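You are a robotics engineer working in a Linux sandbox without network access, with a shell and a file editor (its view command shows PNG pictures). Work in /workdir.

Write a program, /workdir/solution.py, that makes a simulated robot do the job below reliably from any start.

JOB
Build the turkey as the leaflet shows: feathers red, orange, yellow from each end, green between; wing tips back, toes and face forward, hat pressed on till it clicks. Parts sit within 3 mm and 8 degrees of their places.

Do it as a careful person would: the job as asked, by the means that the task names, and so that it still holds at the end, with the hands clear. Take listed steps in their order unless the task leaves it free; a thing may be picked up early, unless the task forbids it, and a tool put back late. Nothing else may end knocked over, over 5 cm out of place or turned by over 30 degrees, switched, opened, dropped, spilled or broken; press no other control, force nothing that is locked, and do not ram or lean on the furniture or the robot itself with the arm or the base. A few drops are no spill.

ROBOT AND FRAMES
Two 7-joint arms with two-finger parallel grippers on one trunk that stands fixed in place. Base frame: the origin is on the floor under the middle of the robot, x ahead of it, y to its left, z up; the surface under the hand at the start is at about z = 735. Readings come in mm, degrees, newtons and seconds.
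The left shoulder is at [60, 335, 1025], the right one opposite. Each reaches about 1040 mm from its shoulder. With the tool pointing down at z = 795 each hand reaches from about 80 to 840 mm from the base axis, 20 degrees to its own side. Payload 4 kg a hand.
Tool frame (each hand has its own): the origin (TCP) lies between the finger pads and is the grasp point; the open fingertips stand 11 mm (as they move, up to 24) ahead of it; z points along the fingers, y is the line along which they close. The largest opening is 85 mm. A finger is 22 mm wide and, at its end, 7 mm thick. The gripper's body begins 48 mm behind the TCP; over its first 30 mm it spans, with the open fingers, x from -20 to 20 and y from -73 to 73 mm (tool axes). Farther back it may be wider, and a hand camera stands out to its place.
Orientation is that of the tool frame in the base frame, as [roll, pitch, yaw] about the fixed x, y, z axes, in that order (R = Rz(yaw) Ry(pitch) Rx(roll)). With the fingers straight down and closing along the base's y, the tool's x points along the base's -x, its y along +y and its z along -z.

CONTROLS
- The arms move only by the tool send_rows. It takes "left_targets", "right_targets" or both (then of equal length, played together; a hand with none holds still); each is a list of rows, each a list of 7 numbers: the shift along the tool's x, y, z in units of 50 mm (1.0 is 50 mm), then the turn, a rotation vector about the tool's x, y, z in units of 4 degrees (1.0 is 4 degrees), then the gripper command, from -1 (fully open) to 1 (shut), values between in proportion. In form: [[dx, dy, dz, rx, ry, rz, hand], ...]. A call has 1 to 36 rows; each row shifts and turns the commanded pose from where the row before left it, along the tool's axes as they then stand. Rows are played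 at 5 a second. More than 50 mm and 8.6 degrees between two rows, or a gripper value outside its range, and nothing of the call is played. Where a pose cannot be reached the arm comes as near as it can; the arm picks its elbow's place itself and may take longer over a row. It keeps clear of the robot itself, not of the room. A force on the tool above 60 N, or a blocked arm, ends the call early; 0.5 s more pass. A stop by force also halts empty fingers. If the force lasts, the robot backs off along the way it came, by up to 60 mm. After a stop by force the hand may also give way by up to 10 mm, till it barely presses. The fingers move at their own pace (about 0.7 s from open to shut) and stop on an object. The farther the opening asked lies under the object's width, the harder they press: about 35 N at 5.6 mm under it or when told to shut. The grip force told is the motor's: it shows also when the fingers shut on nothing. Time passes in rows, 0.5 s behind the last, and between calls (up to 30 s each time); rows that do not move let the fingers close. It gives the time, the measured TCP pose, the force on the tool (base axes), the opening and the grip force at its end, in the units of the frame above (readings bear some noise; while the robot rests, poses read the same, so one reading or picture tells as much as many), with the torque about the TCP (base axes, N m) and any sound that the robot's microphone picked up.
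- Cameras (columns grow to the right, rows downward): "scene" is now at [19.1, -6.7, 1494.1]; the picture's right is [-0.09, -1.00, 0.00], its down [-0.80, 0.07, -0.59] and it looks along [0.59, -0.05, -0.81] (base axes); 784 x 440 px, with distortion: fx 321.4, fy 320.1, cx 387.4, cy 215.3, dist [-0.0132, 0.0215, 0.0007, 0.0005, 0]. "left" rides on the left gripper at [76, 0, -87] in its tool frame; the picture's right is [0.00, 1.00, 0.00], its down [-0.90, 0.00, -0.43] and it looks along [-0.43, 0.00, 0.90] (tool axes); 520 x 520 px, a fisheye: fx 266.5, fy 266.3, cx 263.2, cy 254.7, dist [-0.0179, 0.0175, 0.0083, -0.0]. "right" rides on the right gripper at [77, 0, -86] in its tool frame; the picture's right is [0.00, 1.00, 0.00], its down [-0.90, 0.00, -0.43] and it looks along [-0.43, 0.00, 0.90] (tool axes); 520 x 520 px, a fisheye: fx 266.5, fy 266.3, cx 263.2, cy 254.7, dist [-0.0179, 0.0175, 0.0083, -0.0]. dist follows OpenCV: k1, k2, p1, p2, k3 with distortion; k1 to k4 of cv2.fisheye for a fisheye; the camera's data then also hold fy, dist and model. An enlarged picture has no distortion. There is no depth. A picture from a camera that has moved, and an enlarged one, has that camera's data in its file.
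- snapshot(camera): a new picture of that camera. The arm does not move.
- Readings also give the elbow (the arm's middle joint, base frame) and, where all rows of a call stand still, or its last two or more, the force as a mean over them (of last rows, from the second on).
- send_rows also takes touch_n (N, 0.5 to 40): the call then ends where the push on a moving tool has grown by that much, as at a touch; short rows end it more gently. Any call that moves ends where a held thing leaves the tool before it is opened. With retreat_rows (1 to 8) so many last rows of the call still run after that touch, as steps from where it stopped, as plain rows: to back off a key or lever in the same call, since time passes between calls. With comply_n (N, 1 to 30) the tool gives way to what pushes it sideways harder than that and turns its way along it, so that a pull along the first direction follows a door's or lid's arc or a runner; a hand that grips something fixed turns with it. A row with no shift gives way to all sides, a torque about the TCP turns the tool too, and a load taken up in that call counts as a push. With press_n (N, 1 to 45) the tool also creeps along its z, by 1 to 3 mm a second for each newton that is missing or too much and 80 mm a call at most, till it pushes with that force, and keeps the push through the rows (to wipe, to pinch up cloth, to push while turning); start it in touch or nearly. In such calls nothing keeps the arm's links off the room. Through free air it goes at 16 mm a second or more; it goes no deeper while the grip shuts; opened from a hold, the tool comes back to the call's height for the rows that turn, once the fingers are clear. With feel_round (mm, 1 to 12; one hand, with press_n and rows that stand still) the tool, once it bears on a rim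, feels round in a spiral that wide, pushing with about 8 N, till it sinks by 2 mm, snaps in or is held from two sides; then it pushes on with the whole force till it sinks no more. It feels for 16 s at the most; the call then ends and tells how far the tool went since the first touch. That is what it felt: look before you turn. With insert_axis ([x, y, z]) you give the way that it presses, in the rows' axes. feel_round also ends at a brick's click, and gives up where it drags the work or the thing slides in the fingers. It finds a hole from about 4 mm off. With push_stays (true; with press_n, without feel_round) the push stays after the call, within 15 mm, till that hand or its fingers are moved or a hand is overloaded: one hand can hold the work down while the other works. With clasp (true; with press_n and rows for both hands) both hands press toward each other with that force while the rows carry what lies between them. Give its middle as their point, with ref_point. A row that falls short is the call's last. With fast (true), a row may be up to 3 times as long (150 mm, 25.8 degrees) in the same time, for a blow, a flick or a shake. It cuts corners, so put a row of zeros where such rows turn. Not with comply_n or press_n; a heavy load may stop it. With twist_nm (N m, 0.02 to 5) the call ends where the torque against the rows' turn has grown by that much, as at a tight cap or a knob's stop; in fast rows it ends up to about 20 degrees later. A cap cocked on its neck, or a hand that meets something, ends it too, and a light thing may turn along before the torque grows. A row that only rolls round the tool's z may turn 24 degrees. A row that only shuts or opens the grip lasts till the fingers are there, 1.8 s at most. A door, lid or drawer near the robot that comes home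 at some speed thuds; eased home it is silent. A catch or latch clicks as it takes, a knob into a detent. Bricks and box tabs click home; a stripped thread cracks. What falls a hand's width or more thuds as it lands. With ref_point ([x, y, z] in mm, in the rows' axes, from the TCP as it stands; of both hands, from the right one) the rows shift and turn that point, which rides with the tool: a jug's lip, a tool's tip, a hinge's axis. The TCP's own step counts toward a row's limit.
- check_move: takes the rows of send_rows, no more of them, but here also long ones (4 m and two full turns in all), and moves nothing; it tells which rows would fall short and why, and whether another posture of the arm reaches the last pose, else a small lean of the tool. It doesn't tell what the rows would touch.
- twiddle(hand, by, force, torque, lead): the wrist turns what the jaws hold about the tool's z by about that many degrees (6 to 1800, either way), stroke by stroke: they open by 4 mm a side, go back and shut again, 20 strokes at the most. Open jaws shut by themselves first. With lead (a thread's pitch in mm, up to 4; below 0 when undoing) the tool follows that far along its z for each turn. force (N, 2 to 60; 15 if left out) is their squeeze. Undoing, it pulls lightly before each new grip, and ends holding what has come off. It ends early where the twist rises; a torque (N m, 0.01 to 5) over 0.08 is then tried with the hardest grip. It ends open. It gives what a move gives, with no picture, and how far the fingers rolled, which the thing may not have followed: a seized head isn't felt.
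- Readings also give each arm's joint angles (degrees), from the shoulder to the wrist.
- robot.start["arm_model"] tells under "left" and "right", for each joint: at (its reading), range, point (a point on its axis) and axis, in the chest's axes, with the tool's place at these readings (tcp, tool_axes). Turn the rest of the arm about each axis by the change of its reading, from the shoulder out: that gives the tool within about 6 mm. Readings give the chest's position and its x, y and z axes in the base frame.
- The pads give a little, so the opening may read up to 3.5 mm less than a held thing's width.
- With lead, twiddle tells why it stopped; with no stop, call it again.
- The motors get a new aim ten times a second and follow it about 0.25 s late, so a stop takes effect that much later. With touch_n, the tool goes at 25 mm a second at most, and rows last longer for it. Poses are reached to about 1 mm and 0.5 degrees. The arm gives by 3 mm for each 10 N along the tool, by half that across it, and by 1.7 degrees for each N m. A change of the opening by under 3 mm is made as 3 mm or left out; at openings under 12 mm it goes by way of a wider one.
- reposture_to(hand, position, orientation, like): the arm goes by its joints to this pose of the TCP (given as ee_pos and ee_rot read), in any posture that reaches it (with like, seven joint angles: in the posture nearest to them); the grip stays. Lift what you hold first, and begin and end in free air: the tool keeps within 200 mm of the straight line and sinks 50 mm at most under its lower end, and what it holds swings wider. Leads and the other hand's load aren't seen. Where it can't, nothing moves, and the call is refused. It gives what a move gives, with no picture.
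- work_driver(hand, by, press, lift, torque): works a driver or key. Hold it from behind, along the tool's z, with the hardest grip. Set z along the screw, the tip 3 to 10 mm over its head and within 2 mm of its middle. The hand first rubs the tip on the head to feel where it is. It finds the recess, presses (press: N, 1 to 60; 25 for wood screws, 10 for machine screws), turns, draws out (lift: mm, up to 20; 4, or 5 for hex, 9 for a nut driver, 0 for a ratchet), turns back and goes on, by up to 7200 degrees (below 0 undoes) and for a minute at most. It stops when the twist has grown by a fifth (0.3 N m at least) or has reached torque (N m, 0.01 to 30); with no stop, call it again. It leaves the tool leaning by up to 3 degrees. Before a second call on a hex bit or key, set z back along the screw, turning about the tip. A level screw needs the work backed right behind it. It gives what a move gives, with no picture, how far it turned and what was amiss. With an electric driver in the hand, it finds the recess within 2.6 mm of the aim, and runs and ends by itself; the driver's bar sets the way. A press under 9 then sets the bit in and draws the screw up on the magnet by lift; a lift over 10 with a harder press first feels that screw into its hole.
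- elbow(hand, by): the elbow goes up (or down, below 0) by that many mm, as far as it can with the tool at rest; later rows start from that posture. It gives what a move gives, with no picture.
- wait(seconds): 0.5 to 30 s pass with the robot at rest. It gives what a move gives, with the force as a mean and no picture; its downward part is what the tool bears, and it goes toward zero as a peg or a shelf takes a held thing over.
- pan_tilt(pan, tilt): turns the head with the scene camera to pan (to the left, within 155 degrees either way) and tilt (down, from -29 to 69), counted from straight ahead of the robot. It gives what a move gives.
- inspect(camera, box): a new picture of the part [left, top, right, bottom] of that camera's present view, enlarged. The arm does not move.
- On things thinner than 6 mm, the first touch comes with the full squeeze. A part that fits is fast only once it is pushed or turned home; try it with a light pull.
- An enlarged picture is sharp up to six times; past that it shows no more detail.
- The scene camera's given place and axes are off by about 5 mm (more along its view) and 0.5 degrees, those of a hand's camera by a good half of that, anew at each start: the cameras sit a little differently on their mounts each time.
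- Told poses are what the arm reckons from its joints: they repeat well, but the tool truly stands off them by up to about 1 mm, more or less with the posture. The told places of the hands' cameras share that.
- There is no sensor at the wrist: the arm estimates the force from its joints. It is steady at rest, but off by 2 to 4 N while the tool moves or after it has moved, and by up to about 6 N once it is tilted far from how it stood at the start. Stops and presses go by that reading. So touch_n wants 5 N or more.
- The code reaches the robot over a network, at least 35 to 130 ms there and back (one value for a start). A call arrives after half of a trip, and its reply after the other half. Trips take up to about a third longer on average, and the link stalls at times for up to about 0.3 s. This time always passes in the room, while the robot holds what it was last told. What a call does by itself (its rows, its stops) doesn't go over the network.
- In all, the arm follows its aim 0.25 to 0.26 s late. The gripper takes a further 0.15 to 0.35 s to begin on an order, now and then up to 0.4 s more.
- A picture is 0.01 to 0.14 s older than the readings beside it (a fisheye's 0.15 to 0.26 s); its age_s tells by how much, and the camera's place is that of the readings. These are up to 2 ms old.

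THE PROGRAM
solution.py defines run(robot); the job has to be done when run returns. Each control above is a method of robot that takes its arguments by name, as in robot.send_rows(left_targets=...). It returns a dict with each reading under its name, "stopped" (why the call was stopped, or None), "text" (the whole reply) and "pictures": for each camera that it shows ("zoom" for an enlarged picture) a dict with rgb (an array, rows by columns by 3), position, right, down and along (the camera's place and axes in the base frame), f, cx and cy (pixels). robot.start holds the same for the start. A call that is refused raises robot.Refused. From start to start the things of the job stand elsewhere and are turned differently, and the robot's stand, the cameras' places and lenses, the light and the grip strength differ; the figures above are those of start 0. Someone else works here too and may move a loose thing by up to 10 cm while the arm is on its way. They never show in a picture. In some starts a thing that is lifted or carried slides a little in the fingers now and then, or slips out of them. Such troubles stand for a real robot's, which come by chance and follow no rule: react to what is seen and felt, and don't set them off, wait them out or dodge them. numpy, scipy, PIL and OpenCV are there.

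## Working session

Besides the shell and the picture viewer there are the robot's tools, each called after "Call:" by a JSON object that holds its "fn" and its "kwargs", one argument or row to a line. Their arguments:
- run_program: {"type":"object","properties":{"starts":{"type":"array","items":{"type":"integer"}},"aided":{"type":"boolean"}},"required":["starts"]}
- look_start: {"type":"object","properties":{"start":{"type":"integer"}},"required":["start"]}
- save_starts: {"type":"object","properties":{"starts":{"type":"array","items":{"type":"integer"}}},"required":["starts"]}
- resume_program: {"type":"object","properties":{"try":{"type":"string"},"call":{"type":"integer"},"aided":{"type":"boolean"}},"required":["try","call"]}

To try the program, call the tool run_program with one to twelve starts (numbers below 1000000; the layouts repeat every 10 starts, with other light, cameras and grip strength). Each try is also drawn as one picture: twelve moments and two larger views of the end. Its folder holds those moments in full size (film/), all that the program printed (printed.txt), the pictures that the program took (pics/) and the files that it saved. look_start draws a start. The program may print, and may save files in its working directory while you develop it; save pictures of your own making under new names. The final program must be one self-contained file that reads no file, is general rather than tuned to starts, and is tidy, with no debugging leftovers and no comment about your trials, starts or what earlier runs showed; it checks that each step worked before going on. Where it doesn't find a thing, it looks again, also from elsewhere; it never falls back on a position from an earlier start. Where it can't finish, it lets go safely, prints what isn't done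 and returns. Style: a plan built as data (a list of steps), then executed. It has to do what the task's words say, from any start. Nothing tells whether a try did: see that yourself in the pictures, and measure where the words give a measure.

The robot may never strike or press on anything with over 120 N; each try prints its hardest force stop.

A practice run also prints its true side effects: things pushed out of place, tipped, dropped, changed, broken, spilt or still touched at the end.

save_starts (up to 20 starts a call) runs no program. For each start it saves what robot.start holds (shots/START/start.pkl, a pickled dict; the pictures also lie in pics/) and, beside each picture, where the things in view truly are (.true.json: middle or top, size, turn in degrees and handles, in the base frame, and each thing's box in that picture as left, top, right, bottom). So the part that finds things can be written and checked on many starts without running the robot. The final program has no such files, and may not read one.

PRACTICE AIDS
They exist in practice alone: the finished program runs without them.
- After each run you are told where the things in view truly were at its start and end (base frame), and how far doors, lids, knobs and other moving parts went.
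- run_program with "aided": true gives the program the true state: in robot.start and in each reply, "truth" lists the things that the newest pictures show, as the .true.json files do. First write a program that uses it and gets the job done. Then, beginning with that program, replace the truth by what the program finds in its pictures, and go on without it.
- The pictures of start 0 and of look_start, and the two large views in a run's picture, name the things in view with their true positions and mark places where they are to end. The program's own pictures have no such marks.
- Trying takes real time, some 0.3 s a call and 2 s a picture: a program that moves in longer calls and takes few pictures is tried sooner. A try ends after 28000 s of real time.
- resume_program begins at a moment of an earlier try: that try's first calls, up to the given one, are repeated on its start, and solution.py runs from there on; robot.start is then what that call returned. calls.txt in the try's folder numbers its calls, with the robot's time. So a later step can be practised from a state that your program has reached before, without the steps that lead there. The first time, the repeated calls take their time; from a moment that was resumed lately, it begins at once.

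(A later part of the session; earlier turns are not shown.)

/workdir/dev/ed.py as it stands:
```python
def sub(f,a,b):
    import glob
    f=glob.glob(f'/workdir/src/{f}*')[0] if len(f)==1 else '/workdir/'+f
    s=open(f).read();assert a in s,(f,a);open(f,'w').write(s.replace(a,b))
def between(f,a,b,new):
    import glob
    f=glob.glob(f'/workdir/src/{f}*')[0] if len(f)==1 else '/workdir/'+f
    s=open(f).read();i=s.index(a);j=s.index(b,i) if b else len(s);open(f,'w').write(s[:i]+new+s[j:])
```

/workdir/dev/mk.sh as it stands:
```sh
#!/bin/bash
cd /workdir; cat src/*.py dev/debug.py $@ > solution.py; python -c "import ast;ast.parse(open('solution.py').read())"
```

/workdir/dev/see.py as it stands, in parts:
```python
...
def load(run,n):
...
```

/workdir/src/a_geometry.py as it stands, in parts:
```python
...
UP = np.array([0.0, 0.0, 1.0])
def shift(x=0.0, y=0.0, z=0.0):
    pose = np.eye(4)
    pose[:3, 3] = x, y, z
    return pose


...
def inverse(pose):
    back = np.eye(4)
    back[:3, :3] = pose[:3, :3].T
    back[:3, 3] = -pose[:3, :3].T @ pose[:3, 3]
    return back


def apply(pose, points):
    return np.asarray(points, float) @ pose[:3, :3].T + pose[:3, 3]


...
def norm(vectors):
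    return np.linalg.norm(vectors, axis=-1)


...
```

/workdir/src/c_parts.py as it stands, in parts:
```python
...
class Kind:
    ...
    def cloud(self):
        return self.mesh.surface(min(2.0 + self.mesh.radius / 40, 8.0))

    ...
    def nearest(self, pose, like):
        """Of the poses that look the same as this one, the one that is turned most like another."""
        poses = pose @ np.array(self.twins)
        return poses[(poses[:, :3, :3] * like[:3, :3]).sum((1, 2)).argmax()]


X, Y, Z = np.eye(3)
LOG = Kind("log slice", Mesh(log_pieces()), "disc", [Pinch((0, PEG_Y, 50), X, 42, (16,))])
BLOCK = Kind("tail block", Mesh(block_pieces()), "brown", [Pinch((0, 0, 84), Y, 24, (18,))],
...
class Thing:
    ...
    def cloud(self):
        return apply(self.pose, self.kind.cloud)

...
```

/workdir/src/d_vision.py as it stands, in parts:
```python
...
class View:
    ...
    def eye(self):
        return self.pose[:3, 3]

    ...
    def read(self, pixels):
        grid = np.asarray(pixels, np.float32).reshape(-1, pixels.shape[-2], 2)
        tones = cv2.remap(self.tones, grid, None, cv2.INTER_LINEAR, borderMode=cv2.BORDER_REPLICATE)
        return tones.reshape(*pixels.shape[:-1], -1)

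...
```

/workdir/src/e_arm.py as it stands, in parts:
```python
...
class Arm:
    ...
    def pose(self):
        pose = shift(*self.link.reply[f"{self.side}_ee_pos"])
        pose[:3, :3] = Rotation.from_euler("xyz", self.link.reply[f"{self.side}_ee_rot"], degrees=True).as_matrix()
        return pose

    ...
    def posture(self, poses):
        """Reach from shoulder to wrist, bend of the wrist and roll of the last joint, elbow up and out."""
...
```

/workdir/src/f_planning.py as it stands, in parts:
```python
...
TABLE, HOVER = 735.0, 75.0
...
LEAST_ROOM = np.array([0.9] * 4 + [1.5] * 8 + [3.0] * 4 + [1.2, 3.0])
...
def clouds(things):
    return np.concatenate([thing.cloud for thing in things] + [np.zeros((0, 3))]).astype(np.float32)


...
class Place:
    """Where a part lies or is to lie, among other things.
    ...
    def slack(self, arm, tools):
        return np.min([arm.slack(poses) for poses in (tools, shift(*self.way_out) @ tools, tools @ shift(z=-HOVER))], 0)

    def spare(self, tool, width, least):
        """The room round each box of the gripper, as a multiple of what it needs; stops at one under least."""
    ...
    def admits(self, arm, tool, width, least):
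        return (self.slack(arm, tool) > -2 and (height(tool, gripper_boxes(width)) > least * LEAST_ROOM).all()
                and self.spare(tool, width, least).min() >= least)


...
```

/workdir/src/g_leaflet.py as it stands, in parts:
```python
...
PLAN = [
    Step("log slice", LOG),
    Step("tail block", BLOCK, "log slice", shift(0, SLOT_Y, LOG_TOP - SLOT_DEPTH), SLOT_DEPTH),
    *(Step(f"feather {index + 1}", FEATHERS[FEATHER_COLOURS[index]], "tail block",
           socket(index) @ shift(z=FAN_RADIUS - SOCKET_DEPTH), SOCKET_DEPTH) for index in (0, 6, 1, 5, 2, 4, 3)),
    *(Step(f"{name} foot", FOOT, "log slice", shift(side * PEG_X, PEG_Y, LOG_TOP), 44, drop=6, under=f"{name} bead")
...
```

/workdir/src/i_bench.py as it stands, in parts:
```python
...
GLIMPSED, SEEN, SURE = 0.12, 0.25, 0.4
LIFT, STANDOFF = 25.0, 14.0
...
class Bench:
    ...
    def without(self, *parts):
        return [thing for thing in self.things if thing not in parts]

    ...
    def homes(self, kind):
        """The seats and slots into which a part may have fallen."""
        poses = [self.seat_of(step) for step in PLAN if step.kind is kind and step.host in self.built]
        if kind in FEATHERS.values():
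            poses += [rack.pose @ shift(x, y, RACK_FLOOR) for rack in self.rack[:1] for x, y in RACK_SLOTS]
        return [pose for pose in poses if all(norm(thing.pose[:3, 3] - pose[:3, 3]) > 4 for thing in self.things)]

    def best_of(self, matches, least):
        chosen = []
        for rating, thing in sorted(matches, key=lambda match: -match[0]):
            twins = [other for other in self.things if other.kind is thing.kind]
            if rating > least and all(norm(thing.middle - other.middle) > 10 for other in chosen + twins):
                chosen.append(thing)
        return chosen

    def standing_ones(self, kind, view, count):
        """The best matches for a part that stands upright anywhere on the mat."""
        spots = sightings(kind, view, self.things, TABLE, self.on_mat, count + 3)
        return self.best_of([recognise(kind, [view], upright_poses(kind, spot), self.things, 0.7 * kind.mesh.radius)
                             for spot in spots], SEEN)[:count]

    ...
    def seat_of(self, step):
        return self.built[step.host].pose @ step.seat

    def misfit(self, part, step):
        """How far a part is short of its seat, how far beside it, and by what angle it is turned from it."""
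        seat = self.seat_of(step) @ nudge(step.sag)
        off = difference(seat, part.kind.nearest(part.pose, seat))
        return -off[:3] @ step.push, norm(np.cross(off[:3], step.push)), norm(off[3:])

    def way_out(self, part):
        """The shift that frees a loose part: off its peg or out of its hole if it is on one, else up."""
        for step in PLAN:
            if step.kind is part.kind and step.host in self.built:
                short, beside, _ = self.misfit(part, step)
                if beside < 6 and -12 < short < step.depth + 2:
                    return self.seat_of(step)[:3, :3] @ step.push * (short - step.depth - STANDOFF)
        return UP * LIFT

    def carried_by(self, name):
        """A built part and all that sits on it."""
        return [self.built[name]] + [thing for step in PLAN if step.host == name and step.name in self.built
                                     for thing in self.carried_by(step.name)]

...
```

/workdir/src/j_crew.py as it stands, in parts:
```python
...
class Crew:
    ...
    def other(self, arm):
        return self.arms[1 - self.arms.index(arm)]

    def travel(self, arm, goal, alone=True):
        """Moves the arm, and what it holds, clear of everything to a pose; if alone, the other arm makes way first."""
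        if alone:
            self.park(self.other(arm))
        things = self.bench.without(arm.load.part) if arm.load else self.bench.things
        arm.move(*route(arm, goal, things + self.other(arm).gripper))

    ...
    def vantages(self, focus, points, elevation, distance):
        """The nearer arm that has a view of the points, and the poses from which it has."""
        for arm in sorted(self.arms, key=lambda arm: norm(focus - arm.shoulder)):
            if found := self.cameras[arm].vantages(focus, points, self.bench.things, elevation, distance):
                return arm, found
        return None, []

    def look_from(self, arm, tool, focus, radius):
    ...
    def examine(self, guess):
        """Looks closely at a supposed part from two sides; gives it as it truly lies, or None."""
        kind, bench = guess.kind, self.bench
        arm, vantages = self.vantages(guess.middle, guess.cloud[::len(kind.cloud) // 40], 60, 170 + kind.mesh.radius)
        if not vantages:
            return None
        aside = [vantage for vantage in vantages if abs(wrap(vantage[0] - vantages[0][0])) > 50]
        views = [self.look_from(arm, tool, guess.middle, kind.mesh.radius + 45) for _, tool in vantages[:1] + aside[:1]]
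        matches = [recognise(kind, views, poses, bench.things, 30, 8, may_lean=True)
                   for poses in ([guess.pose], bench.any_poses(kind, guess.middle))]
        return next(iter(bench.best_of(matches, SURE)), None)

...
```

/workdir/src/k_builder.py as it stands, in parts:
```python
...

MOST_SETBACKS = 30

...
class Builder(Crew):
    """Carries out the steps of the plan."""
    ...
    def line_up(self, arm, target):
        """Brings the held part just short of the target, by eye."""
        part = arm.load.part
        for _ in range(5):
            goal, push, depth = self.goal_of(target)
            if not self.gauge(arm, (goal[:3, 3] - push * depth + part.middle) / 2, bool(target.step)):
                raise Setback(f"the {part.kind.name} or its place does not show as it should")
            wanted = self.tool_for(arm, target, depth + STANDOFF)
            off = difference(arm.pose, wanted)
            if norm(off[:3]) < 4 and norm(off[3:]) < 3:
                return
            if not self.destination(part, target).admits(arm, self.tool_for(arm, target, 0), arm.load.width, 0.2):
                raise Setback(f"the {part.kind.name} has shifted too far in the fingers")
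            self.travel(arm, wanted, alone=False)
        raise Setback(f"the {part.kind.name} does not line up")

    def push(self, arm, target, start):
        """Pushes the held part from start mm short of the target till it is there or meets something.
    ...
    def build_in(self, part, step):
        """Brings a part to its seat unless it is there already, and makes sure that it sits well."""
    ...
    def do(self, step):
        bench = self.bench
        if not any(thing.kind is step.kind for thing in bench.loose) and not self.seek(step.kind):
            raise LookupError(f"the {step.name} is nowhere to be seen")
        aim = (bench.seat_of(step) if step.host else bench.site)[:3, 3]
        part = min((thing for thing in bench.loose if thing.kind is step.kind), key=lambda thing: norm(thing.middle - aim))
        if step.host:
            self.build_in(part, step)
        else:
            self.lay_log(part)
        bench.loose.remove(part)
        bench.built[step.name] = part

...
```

```bash
cd /workdir && grep -A14 "== feather 7" runs/016_start2/log.txt | cut -c1-200; grep -A5 -m1 "== head" runs/016_start2/log.txt | cut -c1-200; grep -A1 "inspect v 74" runs/016_start2/log.txt | tail -1;  sed -n 386,394p runs/016_start2/calls.txt | cut -c1-200; python dev/see.py 016_start2 "72,78,81" 3 0.9
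```

```text
== feather 7 call 121 t=258 real=279
 leg red feather (451,426,736 h-60) -> feather 7 l c=2.1 w=6 (453,421,812 az120 ln35) (513,30,850 az68 ln31) cpu=0 call 121
  locate v21 red feather (450,427,735 h-60) moved [-0.3  1.5 -1.1] 0deg s=0.91 r=0.61 
  take off=[ 0.6  0.2 -0.8 -0.2  0.  -0. ] w=6.1 F=[ 2.2 -1.7  0. ]
  measure v22 part [-0.6 -0.2  0.3  0.   0.9  0.9] s=0.79/0.73 log [ 1.1 -1.4  0.2  0.1] s=0.86/0.86
  measure v23 part [ 0.1 -0.1  0.4  0.2  0.   0. ] s=0.72/0.71 log [ 0.1  0.5  0.  -0.2] s=0.85/0.85
  push short=0.2 F=[0.5 2.1 2.9] w=6.1 off=[-0.1  0.8 -0.1  1.1 -0.2  0.1]
  measure v24 part [-0.7  1.9 -0.2 -0.1  3.8 -0.4] s=0.75/0.71 log [-0.1 -0.  -0.2 -0.1] s=0.83/0.87
  misfit [-0.   0.3  3.8]
== feather 2 call 139 t=294 real=323
 leg orange feather (626,253,740 h-97) -> feather 2 l c=1.7 w=6 (626,259,816 az83 ln40) (443,-137,885 az68 ln4) cpu=1 call 139
  locate v25 orange feather (627,253,740 h-97) moved [1.3 0.3 0. ] 0deg s=0.74 r=0.00 
  take off=[ 0.3 -0.5 -0.4  0.3 -0.1 -0.1] w=6.1 F=[0.8 0.8 3.3]
  measure v26 part [ 1.  -0.4 -0.3 -0.1 -0.4  0. ] s=0.57/0.64 log [-0.6  1.5  0.1  0.2] s=0.83/0.82
  measure v27 part [-0.3  0.  -0.  -0.3 -0.2 -0. ] s=0.55/0.51 log [-0.3  0.3  0.1 -0.1] s=0.82/0.82
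== head call 384 t=854 real=1057
 leg head (955,-281,735 h143) -> (647,-270,735 h30) r c=11.6 w=38 (948,-286,778 az48 ln42) (643,-263,779 az-60 ln40) cpu=1 call 384
  locate v72 head (948,-284,735 h142) moved [-6.8 -2.4 -0.2] 2deg s=0.78 r=0.66 
  take off=[ 0.1  0.2 -0.8 -0.1 -0.1  0.3] w=37.1 F=[ 1.2 -0.5  0.7]
    call 391 send_rows stopped=stopped in row 6 (right hand): the held thing left the tool; the commanded pose is now the measured one 
SETBACK the head slipped out of the fingers call 392 t=880 real=1080 ['run', 'run', 'work', 'do', 'build_in', 'bring', 'pick', 'move', 'play']
    talock:0.74/0.4 feer 1:0.71/0.3 feer 7:0.69/0.4 feer 2:0.68/0.3 feer 6:0.64/0.5 feer 3:0.70/0.4 feer 5:0.72/0.3 feer 4:0.81/0.3 rifoot:0.62/0.5 lefoot:0.60/0.5 ribead:0.36/0.2 lebead:0.29/0.5 bobody:0.68/0.6 riwing:0.65/0.2 lewing:0.62/0.4 collar:0.82/0.6
386 869.0 s send_rows
387 869.1 s inspect
388 870.8 s send_rows
389 875.2 s send_rows
390 877.1 s send_rows
391 878.5 s send_rows
392 880.1 s wait
393 881.6 s send_rows
394 889.1 s send_rows
```

View /workdir/dev/m.png

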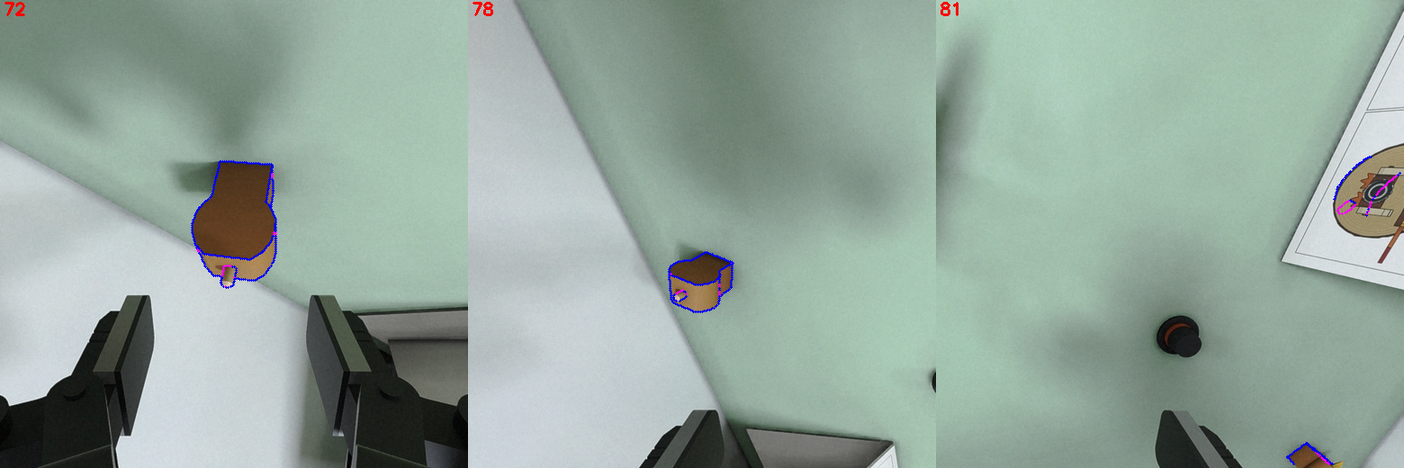

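```bash
cd /workdir && cat > dev/t_dbg.py <<'E'
exec(open('/workdir/dev/see.py').read().split("if __name__")[0])
class R: pass
r=R();r.start=pickle.load(open('/workdir/shots/0/start.pkl','rb'))
B=Builder(r)
views,scene,marked,ex=load('016_start2',13)
part=marked[0];tool=ex['frame']@shift(z=-12);grip=inverse(tool)@part.pose
blk=scene[ex['built']['tail block']];st=PLAN[2]
seat=blk.pose@st.seat;goal=part.kind.nearest(seat,part.pose);T=goal@inverse(grip)
push=seat[:3,:3]@st.push
pl=Place(part.kind,goal,-push*30,6,[t for t in scene if t is not part and t.kind.name not in('pads','holders','hand')])
arm=B.arms[0]
print(pl.slack(arm,T),[np.array(arm.posture(p)) for p in (T,shift(*pl.way_out)@T,T@shift(z=-HOVER))],pl.spare(T,6,-1)*LEAST_ROOM,grip)
E
python dev/t_dbg.py
```

```text
-64.75876445014376 [array([854.15, 139.25,  71.11]), array([872.42, 140.61,  72.36]), array([912.28, 142.33,  71.11])] [ 3.07  2.66 10.11  9.7  11.05 10.84 16.   16.   16.   16.   16.   16.   16.   16.   16.   16.   16.   16.  ] [[ 0.91  0.01 -0.42 32.56]
 [ 0.01 -1.   -0.   -0.02]
 [-0.42 -0.   -0.91 83.35]
 [ 0.    0.    0.    1.  ]]
```

```bash
cd /workdir && PYTHONPATH=dev python - <<'E'
from ed import *
sub('k','''            self.build_in(part, step)
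        else:''','''            self.build_in(part, step)
            part.pose = part.kind.nearest(part.pose, bench.seat_of(step))
        else:''')
sub('k','''            self.travel(arm, wanted, alone=False)
        raise''','''            self.travel(arm, wanted, alone=False)
            if not target.step:
                return
        raise''')
sub('k','''"""Brings the held part just short of the target, by eye."""''','''"""Brings the held part just short of the target, by eye; the table will level a part that hangs askew."""''')
sub('f','self.slack(arm, tool) > -2','self.slack(arm, tool) > -4')
sub('c','X, 42, (16,))','X, 42, (24,))')
sub('j','''        arm, vantages = self.vantages(guess.middle, guess.cloud[::len(kind.cloud) // 40], 60, 170 + kind.mesh.radius)
        if not vantages:
            return None
''','''        arm, vantages = self.vantages(guess.middle, guess.cloud[::len(kind.cloud) // 40], 60, 170 + kind.mesh.radius)
        if not vantages:
            return None
''')
sub('j','''        """The nearer arm that has a view of the points, and the poses from which it has."""
        for arm in sorted(self.arms, key=lambda arm: norm(focus - arm.shoulder)):
            if found := self.cameras[arm].vantages(focus, points, self.bench.things, elevation, distance):
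                return arm, found
        return None, []
''','''        """The nearer arm that has a view of the points, and the poses from which it has; lower and farther if need be."""
        for lower, farther in ((0, 0), (15, 40), (25, 120), (30, 240)):
            for arm in sorted(self.arms, key=lambda arm: norm(focus - arm.shoulder)):
                if found := self.cameras[arm].vantages(focus, points, self.bench.things, max(elevation - lower, 30),
                                                       distance + farther):
                    return arm, found
        return None, []
''')
between('i','    def best_of(self','    def standing_ones','''    def clashes(self, part):
        """Whether other things would reach into the part, unless it is on a seat."""
        planes = ConvexHull(part.kind.mesh.vertices).equations
        depths = (apply(inverse(part.pose), clouds(self.without(part))) @ planes[:, :3].T + planes[:, 3]).max(1)
        return (depths < -2.5).sum() > 5 and not self.step_under(part)

    def best_of(self, matches, least):
        """The things that are rated high enough and can be where they seem, best first."""
        chosen = []
        for rating, thing in sorted(matches, key=lambda match: -match[0]):
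            twins = [other for other in self.things if other.kind is thing.kind]
            if rating > least and all(norm(thing.middle - other.middle) > 10 for other in chosen + twins):
                chosen.append(thing)
        return chosen

''')
between('i','    def way_out(self','    def carried_by','''    def step_under(self, part):
        """The step on whose peg or in whose hole a loose part sits, if any."""
        for step in PLAN:
            if step.kind is part.kind and step.host in self.built:
                short, beside, _ = self.misfit(part, step)
                if beside < 6 and -12 < short < step.depth + 2:
                    return step
        return None

    def way_out(self, part):
        """The shift that frees a loose part: off its peg or out of its hole if it is on one, else up."""
        if step := self.step_under(part):
            return self.seat_of(step)[:3, :3] @ step.push * (self.misfit(part, step)[0] - step.depth - STANDOFF)
        return UP * LIFT

''')
E
grep -n "best_of" src/*.py
```

```text
src/i_bench.py:71:    def best_of(self, matches, least):
src/i_bench.py:83:        return self.best_of([recognise(kind, [view], upright_poses(kind, spot), self.things, 0.7 * kind.mesh.radius)
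src/i_bench.py:92:        return self.best_of(matches, GLIMPSED)
src/j_crew.py:98:        return next(iter(bench.best_of(matches, SURE)), None)
```

```bash
cd /workdir && PYTHONPATH=dev python - <<'E'
from ed import *
between('i','    def clashes(self','    def standing_ones','''    def possible(self, part):
        """Whether a part could lie like this: with nothing reaching into it, or else on a peg or in a hole."""
        planes = ConvexHull(part.kind.mesh.vertices).equations
        depths = (apply(inverse(part.pose), clouds(self.things)) @ planes[:, :3].T + planes[:, 3]).max(1)
        return ((depths < -2.5).sum() < 6 or self.step_under(part)
                or any(norm(home[:3, 3] - part.pose[:3, 3]) < 6 for home in self.homes(part.kind)))

    def best_of(self, matches, least):
        """The things that are rated high enough and are not yet known, best first."""
        chosen = []
        for rating, thing in sorted(matches, key=lambda match: -match[0]):
            twins = [other for other in self.things if other.kind is thing.kind]
            if rating > least and all(norm(thing.middle - other.middle) > 10 for other in chosen + twins):
                chosen.append(thing)
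        return chosen

''')
sub('i','return self.best_of(matches, GLIMPSED)','return list(filter(self.possible, self.best_of(matches, GLIMPSED)))')
sub('j','return next(iter(bench.best_of(matches, SURE)), None)','return next(filter(bench.possible, bench.best_of(matches, SURE)), None)')
sub('k','MOST_SETBACKS = 30','MOST_SETBACKS = 30')
E
cat >> dev/debug.py <<'E'
MOST_SETBACKS=8
E
dev/mk.sh
```

```text
(no output)
```

Call:
{"fn": "run_program", "kwargs": {
  "starts": [0,4,5,6,7]
}}

```text
start 0: the program ran to its end; ended at 231 s after 99 calls; force stops 0; side effects: none; picture: runs/017_start0/film.png
truly, at the start (base frame, mm): log slice middle [613.0, -93.0, 768.0], turned -92.0 degrees; tail block middle [709.0, 172.0, 789.0], turned -75.0 degrees; tail feather middle [567.0, 117.0, 788.0], turned -109.0 degrees; tail feather middle [613.0, 77.0, 788.0], turned -109.0 degrees; tail feather middle [552.0, 75.0, 788.0], turned -109.0 degrees; tail feather middle [598.0, 36.0, 788.0], turned -109.0 degrees; tail feather middle [641.0, 161.0, 788.0], turned -109.0 degrees; tail feather middle [581.0, 158.0, 788.0], turned -109.0 degrees; tail feather middle [627.0, 119.0, 788.0], turned -109.0 degrees; turkey foot middle [670.0, -230.0, 740.0], turned 65.0 degrees; leg bead middle [904.0, -368.0, 744.0], turned 94.0 degrees; turkey wing middle [526.0, -227.0, 751.0], turned 126.0 degrees; turkey foot middle [707.0, -429.0, 740.0], turned -26.0 degrees; leg bead middle [466.0, -225.0, 744.0], turned -2.0 degrees; turkey wing middle [635.0, -283.0, 751.0], turned -18.0 degrees; turkey body middle [433.0, -39.0, 774.0], turned 108.0 degrees
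truly, at the end (base frame, mm): log slice middle [451.0, -402.0, 768.0], turned 30.0 degrees; tail block middle [709.0, 172.0, 789.0], turned -75.0 degrees; tail feather middle [573.0, 116.0, 788.0], turned -106.0 degrees; tail feather middle [620.0, 79.0, 788.0], turned -106.0 degrees; tail feather middle [560.0, 74.0, 788.0], turned -106.0 degrees; tail feather middle [608.0, 37.0, 788.0], turned -106.0 degrees; tail feather middle [645.0, 164.0, 788.0], turned -106.0 degrees; tail feather middle [585.0, 158.0, 788.0], turned -106.0 degrees; tail feather middle [633.0, 122.0, 788.0], turned -106.0 degrees; turkey foot middle [670.0, -230.0, 740.0], turned 65.0 degrees; leg bead middle [904.0, -368.0, 744.0], turned 94.0 degrees; turkey wing middle [526.0, -227.0, 751.0], turned 126.0 degrees; turkey foot middle [707.0, -429.0, 740.0], turned -26.0 degrees; leg bead middle [466.0, -225.0, 744.0], turned -2.0 degrees; turkey wing middle [635.0, -283.0, 751.0], turned -18.0 degrees; turkey body middle [505.0, 55.0, 774.0], turned -21.0 degrees
Setback: the body slipped out of the fingers.
Setback: the right arm fell short.
Setback: the right arm fell short.
Setback: the right arm fell short.
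Setback: the right arm fell short.
Setback: the right arm fell short.
Setback: the right arm fell short.
Setback: the right arm fell short.
Not done: log slice, tail block, feather 1, feather 7, feather 2, feather 6, feather 3, feather 5, feather 4, right foot, left foot, right bead, left bead, body, right wing, left wing, collar, head, hat.

start 4: the program ran to its end; ended at 657 s after 281 calls; force stops 0; side effects: none; picture: runs/017_start4/film.png
truly, at the start (base frame, mm): log slice middle [623.0, -74.0, 768.0], turned -109.0 degrees; tail block middle [732.0, 288.0, 789.0], turned -93.0 degrees; tail feather middle [450.0, 184.0, 788.0], turned -56.0 degrees; tail feather middle [509.0, 197.0, 788.0], turned -56.0 degrees; tail feather middle [475.0, 147.0, 788.0], turned -56.0 degrees; tail feather middle [534.0, 160.0, 788.0], turned -56.0 degrees; tail feather middle [461.0, 270.0, 788.0], turned -56.0 degrees; tail feather middle [426.0, 221.0, 788.0], turned -56.0 degrees; tail feather middle [485.0, 233.0, 788.0], turned -56.0 degrees; turkey foot middle [545.0, -226.0, 740.0], turned 101.0 degrees; leg bead middle [637.0, -419.0, 744.0], turned 132.0 degrees; turkey wing middle [444.0, -55.0, 751.0], turned 97.0 degrees; turkey foot middle [699.0, -357.0, 740.0], turned 163.0 degrees; leg bead middle [551.0, -352.0, 744.0], turned 153.0 degrees; turkey wing middle [632.0, -260.0, 751.0], turned -161.0 degrees; turkey body middle [467.0, -394.0, 774.0], turned 90.0 degrees
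truly, at the end (base frame, mm): log slice middle [451.0, -109.0, 768.0], turned -117.0 degrees; tail block middle [491.0, -130.0, 799.0], turned -117.0 degrees; tail feather middle [454.0, -203.0, 831.0], turned 63.0 degrees; tail feather middle [463.0, -186.0, 859.0], turned 63.0 degrees; tail feather middle [475.0, -161.0, 878.0], turned 63.0 degrees; tail feather middle [491.0, -130.0, 885.0], turned 63.0 degrees; tail feather middle [507.0, -99.0, 878.0], turned -117.0 degrees; tail feather middle [521.0, -75.0, 859.0], turned -117.0 degrees; tail feather middle [529.0, -58.0, 831.0], turned -117.0 degrees; turkey foot middle [545.0, -226.0, 740.0], turned 101.0 degrees; leg bead middle [637.0, -419.0, 744.0], turned 132.0 degrees; turkey wing middle [324.0, 52.0, 751.0], turned 97.0 degrees; turkey foot middle [431.0, -80.0, 762.0], turned -118.0 degrees; leg bead middle [551.0, -352.0, 744.0], turned 153.0 degrees; turkey wing middle [632.0, -260.0, 751.0], turned -161.0 degrees; turkey body middle [467.0, -394.0, 774.0], turned 90.0 degrees
Setback: the foot is not where it was seen.
Stopped: the left foot is nowhere to be seen.
Not done: left foot, right bead, left bead, body, right wing, left wing, collar, head, hat.

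start 5: the program ran to its end; ended at 1582 s after 555 calls; force stops 0; side effects: turkey wing1 on the floor; picture: runs/017_start5/film.png
truly, at the start (base frame, mm): log slice middle [718.0, -160.0, 768.0], turned -176.0 degrees; tail block middle [800.0, 181.0, 789.0], turned -80.0 degrees; tail feather middle [669.0, 150.0, 788.0], turned -102.0 degrees; tail feather middle [719.0, 117.0, 788.0], turned -102.0 degrees; tail feather middle [660.0, 107.0, 788.0], turned -102.0 degrees; tail feather middle [710.0, 74.0, 788.0], turned -102.0 degrees; tail feather middle [737.0, 203.0, 788.0], turned -102.0 degrees; tail feather middle [678.0, 193.0, 788.0], turned -102.0 degrees; tail feather middle [728.0, 160.0, 788.0], turned -102.0 degrees; turkey foot middle [754.0, -422.0, 740.0], turned 59.0 degrees; leg bead middle [689.0, -576.0, 744.0], turned 149.0 degrees; turkey wing middle [946.0, -366.0, 751.0], turned -154.0 degrees; turkey foot middle [753.0, -354.0, 740.0], turned 150.0 degrees; leg bead middle [826.0, -376.0, 744.0], turned 143.0 degrees; turkey wing middle [662.0, -397.0, 751.0], turned 90.0 degrees; turkey body middle [564.0, 67.0, 774.0], turned 63.0 degrees
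truly, at the end (base frame, mm): log slice middle [408.0, 11.0, 768.0], turned -102.0 degrees; tail block middle [453.0, 1.0, 799.0], turned -102.0 degrees; tail feather middle [435.0, -79.0, 831.0], turned 78.0 degrees; tail feather middle [440.0, -61.0, 859.0], turned 78.0 degrees; tail feather middle [446.0, -34.0, 878.0], turned -102.0 degrees; tail feather middle [452.0, 1.0, 885.0], turned -102.0 degrees; tail feather middle [460.0, 35.0, 878.0], turned -102.0 degrees; tail feather middle [465.0, 62.0, 859.0], turned 78.0 degrees; tail feather middle [470.0, 81.0, 831.0], turned 78.0 degrees; turkey foot middle [374.0, 1.0, 762.0], turned -100.0 degrees; leg bead middle [386.0, -2.0, 776.0], turned -81.0 degrees; turkey wing middle [409.0, 46.0, 812.0], turned -12.0 degrees; turkey foot middle [381.0, 34.0, 762.0], turned -101.0 degrees; leg bead middle [393.0, 32.0, 776.0], turned 113.0 degrees; turkey wing middle [818.0, -717.0, 6.0], turned 150.0 degrees; turkey body middle [390.0, 14.0, 824.0], turned -102.0 degrees
Setback: the left bead is not in its place.
Setback: the bead has shifted too far in the fingers.
Setback: the wing slipped out of the fingers.
Stopped: the left wing is nowhere to be seen.
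Not done: left wing, collar, head, hat.

start 6: the program ran to its end; ended at 1111 s after 508 calls; force stops 2, the hardest at 67 N; side effects: turkey hat is still touched; picture: runs/017_start6/film.png
truly, at the start (base frame, mm): log slice middle [605.0, -3.0, 768.0], turned -89.0 degrees; tail block middle [710.0, 287.0, 789.0], turned -72.0 degrees; tail feather middle [525.0, 206.0, 788.0], turned -108.0 degrees; tail feather middle [571.0, 168.0, 788.0], turned -108.0 degrees; tail feather middle [511.0, 164.0, 788.0], turned -108.0 degrees; tail feather middle [557.0, 126.0, 788.0], turned -108.0 degrees; tail feather middle [598.0, 251.0, 788.0], turned -108.0 degrees; tail feather middle [538.0, 248.0, 788.0], turned -108.0 degrees; tail feather middle [585.0, 209.0, 788.0], turned -108.0 degrees; turkey foot middle [593.0, -143.0, 740.0], turned -25.0 degrees; leg bead middle [364.0, -98.0, 744.0], turned -54.0 degrees; turkey wing middle [508.0, -134.0, 751.0], turned 155.0 degrees; turkey foot middle [471.0, -462.0, 740.0], turned -169.0 degrees; leg bead middle [650.0, -159.0, 744.0], turned 167.0 degrees; turkey wing middle [577.0, -348.0, 751.0], turned -112.0 degrees; turkey body middle [343.0, -206.0, 774.0], turned -44.0 degrees
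truly, at the end (base frame, mm): log slice middle [396.0, -101.0, 768.0], turned -121.0 degrees; tail block middle [435.0, -124.0, 799.0], turned -120.0 degrees; tail feather middle [394.0, -194.0, 831.0], turned 60.0 degrees; tail feather middle [406.0, -180.0, 859.0], turned -120.0 degrees; tail feather middle [418.0, -155.0, 878.0], turned 60.0 degrees; tail feather middle [435.0, -124.0, 885.0], turned 60.0 degrees; tail feather middle [453.0, -94.0, 878.0], turned 60.0 degrees; tail feather middle [466.0, -69.0, 859.0], turned -120.0 degrees; tail feather middle [476.0, -53.0, 831.0], turned 60.0 degrees; turkey foot middle [377.0, -71.0, 762.0], turned -120.0 degrees; leg bead middle [389.0, -76.0, 776.0], turned -9.0 degrees; turkey wing middle [372.0, -129.0, 812.0], turned -31.0 degrees; turkey foot middle [360.0, -100.0, 762.0], turned -120.0 degrees; leg bead middle [371.0, -106.0, 776.0], turned 153.0 degrees; turkey wing middle [409.0, -67.0, 812.0], turned -31.0 degrees; turkey body middle [381.0, -91.0, 824.0], turned -121.0 degrees
Setback: the wing does not go in.
Setback: there is no free way for the left arm.
Setback: the right arm fell short.
Setback: the hat does not line up.
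Setback: the right arm fell short.
Setback: the right arm fell short.
Setback: the right arm was stopped.
Setback: the right arm fell short.
Not done: hat.

start 7: the program ran to its end; ended at 290 s after 142 calls; force stops 0; side effects: none; picture: runs/017_start7/film.png
truly, at the start (base frame, mm): log slice middle [674.0, -44.0, 768.0], turned -116.0 degrees; tail block middle [816.0, 284.0, 789.0], turned -96.0 degrees; tail feather middle [582.0, 208.0, 788.0], turned -107.0 degrees; tail feather middle [629.0, 171.0, 788.0], turned -107.0 degrees; tail feather middle [569.0, 166.0, 788.0], turned -107.0 degrees; tail feather middle [617.0, 129.0, 788.0], turned -107.0 degrees; tail feather middle [654.0, 256.0, 788.0], turned -107.0 degrees; tail feather middle [594.0, 250.0, 788.0], turned -107.0 degrees; tail feather middle [642.0, 213.0, 788.0], turned -107.0 degrees; turkey foot middle [736.0, -291.0, 740.0], turned -61.0 degrees; leg bead middle [758.0, -224.0, 744.0], turned -167.0 degrees; turkey wing middle [888.0, -271.0, 751.0], turned 53.0 degrees; turkey foot middle [678.0, -215.0, 740.0], turned -139.0 degrees; leg bead middle [424.0, -143.0, 744.0], turned -169.0 degrees; turkey wing middle [603.0, -378.0, 751.0], turned -94.0 degrees; turkey body middle [589.0, -233.0, 774.0], turned 37.0 degrees
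truly, at the end (base frame, mm): log slice middle [390.0, 70.0, 768.0], turned -95.0 degrees; tail block middle [816.0, 284.0, 789.0], turned -96.0 degrees; tail feather middle [582.0, 208.0, 788.0], turned -107.0 degrees; tail feather middle [629.0, 171.0, 788.0], turned -107.0 degrees; tail feather middle [569.0, 166.0, 788.0], turned -107.0 degrees; tail feather middle [617.0, 129.0, 788.0], turned -107.0 degrees; tail feather middle [654.0, 256.0, 788.0], turned -107.0 degrees; tail feather middle [594.0, 250.0, 788.0], turned -107.0 degrees; tail feather middle [642.0, 213.0, 788.0], turned -107.0 degrees; turkey foot middle [736.0, -291.0, 740.0], turned -61.0 degrees; leg bead middle [758.0, -224.0, 744.0], turned -167.0 degrees; turkey wing middle [888.0, -271.0, 751.0], turned 53.0 degrees; turkey foot middle [678.0, -215.0, 740.0], turned -139.0 degrees; leg bead middle [424.0, -143.0, 744.0], turned -169.0 degrees; turkey wing middle [603.0, -378.0, 751.0], turned -94.0 degrees; turkey body middle [589.0, -233.0, 774.0], turned 37.0 degrees
Setback: the tail block can't be taken where it lies.
Setback: the tail block can't be taken where it lies.
Setback: the tail block can't be taken where it lies.
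Setback: the tail block can't be taken where it lies.
Setback: the tail block can't be taken where it lies.
Setback: the tail block can't be taken where it lies.
Setback: the tail block can't be taken where it lies.
Setback: the tail block can't be taken where it lies.
Not done: tail block, feather 1, feather 7, feather 2, feather 6, feather 3, feather 5, feather 4, right foot, left foot, right bead, left bead, body, right wing, left wing, collar, head, hat.
```

```bash
cd /workdir; cut -c1-230 runs/017_start0/log.txt | head -32; echo; grep -A12 "== left foot" runs/017_start4/log.txt | cut -c1-200 | head -40; echo; grep -A4 -m1 "== tail" runs/017_start7/log.txt | cut -c1-200
```

```text
search v 1 missing []
calib left True [ 0.9  0.2 -6.1  0.1 -0.2 -0.1]
calib right True [ 0.5  4.4  0.1  0.1 -0.   0.2]
site (390,30,735 h-101) ['body']
== log slice call 13 t=29 real=36
 leg body (440,-39,735 h108) -> (450,-500,735 h108) r c=0.5 w=36 (440,-40,784 az108 ln0) (450,-500,784 az108 ln0) cpu=2 call 13
  locate v2 body (433,-38,735 h108) moved [-7.   1.4 -0. ] 0deg s=0.74 r=0.55 
  take off=[-0.   0.3  0.1 -0.   0.3  0. ] w=36.0 F=[-0.3  0.4  1.8]
    call 21 send_rows stopped=stopped in row 6 (right hand): the held thing left the tool; the commanded pose is now the measured one 
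SETBACK the body slipped out of the fingers call 22 t=53 real=56 ['run', 'run', 'work', 'do', 'lay_log', 'bring', 'travel', 'move', 'play']
RECOVER call 22 t=53 real=56
review v 3 []
== log slice call 30 t=64 real=68
 leg log slice (621,-94,735 h-92) -> (390,30,735 h-101) r c=0.4 w=42 (603,-93,783 az178 ln0) (373,33,783 az169 ln0) cpu=0 call 30
  locate v4 log slice (613,-92,735 h-92) moved [-7.6  1.7 -0.1] 0deg s=0.86 r=0.75 
  take off=[-0.   0.3 -1.  -0.1  0.5  0.1] w=42.0 F=[-0.2 -1.   4.3]
SETBACK the right arm fell short call 37 t=86 real=87 ['_run_code', '<module>', 'run', 'run', 'work', 'do', 'lay_log', 'bring', 'travel', 'move']
RECOVER call 37 t=86 real=87
  PUT DOWN right call 37 t=86 real=87
SETBACK the right arm fell short call 38 t=93 real=96 ['<module>', 'run', 'run', 'work', 'recover', 'free_hands', 'put_down', 'travel', 'move']
RECOVER call 38 t=93 real=96
  PUT DOWN right call 38 t=93 real=96
review v 5 [('head', '(504,-593,735 h-56)')]
== log slice call 49 t=106 real=111
 leg log slice (425,-525,735 h30) -> (390,30,735 h-101) r c=0.6 w=42 (434,-541,783 az-60 ln5) (373,33,783 az169 ln5) cpu=0 call 49
  locate v6 log slice (425,-525,735 h29) moved [ 0.4 -0.2 -0.3] 1deg s=0.85 r=0.75 
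  take off=[ 0.1  0.  -0.1  0.2 -0.2  0.2] w=42.0 F=[-1.1 -0.2  1.2]
SETBACK the right arm fell short call 56 t=129 real=131 ['_run_code', '<module>', 'run', 'run', 'work', 'do', 'lay_log', 'bring', 'travel', 'move']
RECOVER call 56 t=129 real=131
  PUT DOWN right call 56 t=129 real=131
SETBACK the right arm fell short call 57 t=136 real=138 ['<module>', 'run', 'run', 'work', 'recover', 'free_hands', 'put_down', 'travel', 'move']
RECOVER call 57 t=136 real=138

== left foot call 214 t=469 real=496
 guesses v 43 foot ['(834,-262,746 h-176 t90)'] call 219 t=475 real=503
 examine v 44 foot (834,-262,746 h-176 t90) -> None 0.12 call 223 t=488 real=513
 guesses v 45 foot ['(531,-230,735 h100)'] call 225 t=495 real=519
 examine v 46 foot (531,-230,735 h100) -> None 0.33 call 229 t=504 real=526
 guesses v 47 foot ['(533,-228,735 h101)'] call 232 t=514 real=535
 guesses v 48 foot ['(531,-229,735 h101)'] call 234 t=520 real=539
 guesses v 49 foot ['(531,-228,735 h101)'] call 236 t=526 real=545
 guesses v 50 foot ['(533,-231,735 h101)', '(837,-269,768 h-93 t90)'] call 238 t=534 real=551
 guesses v 51 foot ['(533,-230,735 h100)'] call 240 t=538 real=555
 guesses v 52 foot [] call 242 t=542 real=558
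 guesses v 53 foot [] call 244 t=546 real=562
 guesses v 54 foot [] call 246 t=552 real=566

== tail block call 28 t=57 real=57
SETBACK the tail block can't be taken where it lies call 28 t=57 real=63 ['<module>', 'run', 'run', 'work', 'do', 'build_in', 'bring', 'next_leg']
RECOVER call 28 t=57 real=63
review v 5 [('rack', '(609,198,735 h-107)'), ('red feather', '(642,211,740 h-107)'), ('red feather', '(582,206,740 h-107)'), ('orange feather', '(629,168,740 h-107)'), ('orange feather', '(595,248,740
== tail block call 36 t=77 real=78
```

```bash
cd /workdir && tail -n1 runs/017_start*/log.txt; awk '/== left bead/{s=1} /== body/{s=0} s' runs/017_start5/log.txt | cut -c1-190 | grep -v "take off"; awk '/== left wing/{s=1} s' runs/017_start5/log.txt | cut -c1-190 | head -16
```

```text
==> runs/017_start0/log.txt <==
end call 99 t=231 real=232

==> runs/017_start4/log.txt <==
end call 281 t=657 real=642

==> runs/017_start5/log.txt <==
end call 555 t=1582 real=1615

==> runs/017_start6/log.txt <==
end call 508 t=1111 real=1323

==> runs/017_start7/log.txt <==
end call 142 t=290 real=301
== left bead call 229 t=524 real=564
 leg bead (698,-593,735 h11) -> left bead r c=0.8 w=22.1 (697,-592,763 az-49 ln5) (386,-2,795 az33 ln5) cpu=1 call 229
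  locate v46 bead (689,-577,735 h13) moved [-8.6 16.3 -0. ] 2deg s=0.77 r=0.69 
  measure v47 part [-0.8 -0.1  1.2  0.1  0.1 -0. ] s=0.52/0.31 log [-1.6  1.1  0.3  0.4] s=0.85/0.86
  push short=-0.4 F=[ 0.7 -0.6  0.4] w=22.1 off=[ 0.4 -0.3  0.4 -0.1  0.1  0.3]
  measure v48 part [ -0.1  -2.6  -0.5 -16.3   2.2   2.8] s=0.63/0.45 log [ 0.7 -0.  -0.1  0.3] s=0.87/0.87
  misfit [-0.9  2.5 16.7]
SETBACK the left bead is not in its place call 244 t=563 real=609 ['_run_module_as_main', '_run_code', '<module>', 'run', 'run', 'work', 'do', 'build_in']
RECOVER call 244 t=563 real=610
review v 49 []
inspect v 50 [] call 259 t=609 real=644
    talock:0.63/0.5 feer 1:0.66/0.5 feer 7:0.61/0.6 feer 2:0.60/0.3 feer 6:0.57/0.5 feer 3:0.63/0.7 feer 5:0.59/0.6 feer 4:0.77/0.1 rifoot:0.60/0.7 lefoot:0.60/0.6 ribead:0.41/0.4
== left bead call 259 t=609 real=644
 leg bead (387,-1,766 h-55 t16) -> left bead l c=2.2 w=22.1 (387,-3,797 az35 ln9) (382,-6,797 az48 ln25) cpu=29 call 259
  locate v51 bead (385,-1,766 h-49 t16) moved [-1.2  0.2 -0. ] 7deg s=0.49 r=0.48 
 leg bead (385,-1,766 h-49 t16) -> left bead l c=3.1 w=22.1 (383,-4,798 az26 ln14) (383,-10,798 az63 ln30) cpu=43 call 262
  locate v52 bead (384,-2,767 h-52 t30) moved [ 0.4 -0.  -0.1] 15deg s=0.59 r=0.51 
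 leg bead (384,-2,767 h-52 t30) -> left bead l c=5.3 w=22.1 (385,-6,798 az38 ln16) (380,-14,794 az63 ln45) cpu=87 call 265
  locate v53 bead (385,-3,767 h-50 t30) moved [-0.   0.4  0. ] 8deg s=0.58 r=0.55 
  measure v54 part [  4.8   0.1   1.5  -0.3 -31.2   0.2] s=0.52/0.00 log [ 0.4 -0.9 -0.1 -0.2] s=0.79/0.51
SETBACK the bead has shifted too far in the fingers call 275 t=723 real=882 ['_run_code', '<module>', 'run', 'run', 'work', 'do', 'build_in', 'bring', 'insert', 'line_up']
RECOVER call 275 t=723 real=882
  PUT DOWN left call 275 t=723 real=882
review v 55 []
inspect v 56 [] call 294 t=779 real=931
    talock:0.64/0.5 feer 1:0.67/0.5 feer 7:0.62/0.6 feer 2:0.61/0.2 feer 6:0.54/0.3 feer 3:0.62/0.8 feer 5:0.58/0.6 feer 4:0.75/0.1 rifoot:0.61/0.7 lefoot:0.59/0.6 ribead:0.41/0.3
== left bead call 294 t=779 real=931
 leg bead (550,201,752 h120 t180) -> left bead l c=0.4 w=22.1 (551,200,762 az150 ln5) (386,0,797 az32 ln5) cpu=2 call 294
  locate v57 bead (552,202,753 h122 t180) moved [2.4 1.6 0.7] 2deg s=0.72 r=0.58 
  measure v58 part [-1.3  0.   0.8  0.1 -0.3 -0. ] s=0.55/0.30 log [ 1.   1.  -0.3  0.3] s=0.84/0.88
  push short=-1.3 F=[-2.3  1.3  1.5] w=21.6 off=[ 0.4 -0.1  1.2 -0.1  0.3 -0.3]
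  measure v59 part [-0.1 -0.9 -0.3  0.9  0.6  0.6] s=0.54/0.47 log [ 0.4 -0.8 -0.4  0.1] s=0.85/0.90
  misfit [-0.6  0.9  1.3]
== left wing call 391 t=1023 real=1206
 guesses v 74 wing [] call 398 t=1040 real=1219
 guesses v 75 wing ['(712,48,762 h-59 t90)'] call 400 t=1047 real=1225
 examine v 76 wing (712,48,762 h-59 t90) -> None 0.36 call 405 t=1065 real=1238
 guesses v 77 wing [] call 408 t=1078 real=1247
 guesses v 78 wing ['(667,68,750 h-102 t90)'] call 410 t=1084 real=1253
 examine v 79 wing (667,68,750 h-102 t90) -> None 0.22 call 415 t=1102 real=1265
 guesses v 80 wing ['(886,-82,768 h91 t167)', '(875,-28,742 h41 t55)'] call 418 t=1114 real=1274
 examine v 81 wing (886,-82,768 h91 t167) -> None 0.16 call 422 t=1126 real=1282
 examine v 82 wing (875,-28,742 h41 t55) -> None 0.22 call 426 t=1142 real=1293
 guesses v 83 wing [] call 428 t=1147 real=1298
 guesses v 84 wing [] call 431 t=1159 real=1308
 guesses v 85 wing ['(435,-147,742 h-3 t55)'] call 434 t=1172 real=1319
 examine v 86 wing (435,-147,742 h-3 t55) -> None 0.01 call 438 t=1184 real=1328
 guesses v 87 wing ['(872,-161,742 h122 t55)'] call 440 t=1190 real=1333
 examine v 88 wing (872,-161,742 h122 t55) -> None 0.06 call 444 t=1203 real=1342
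```

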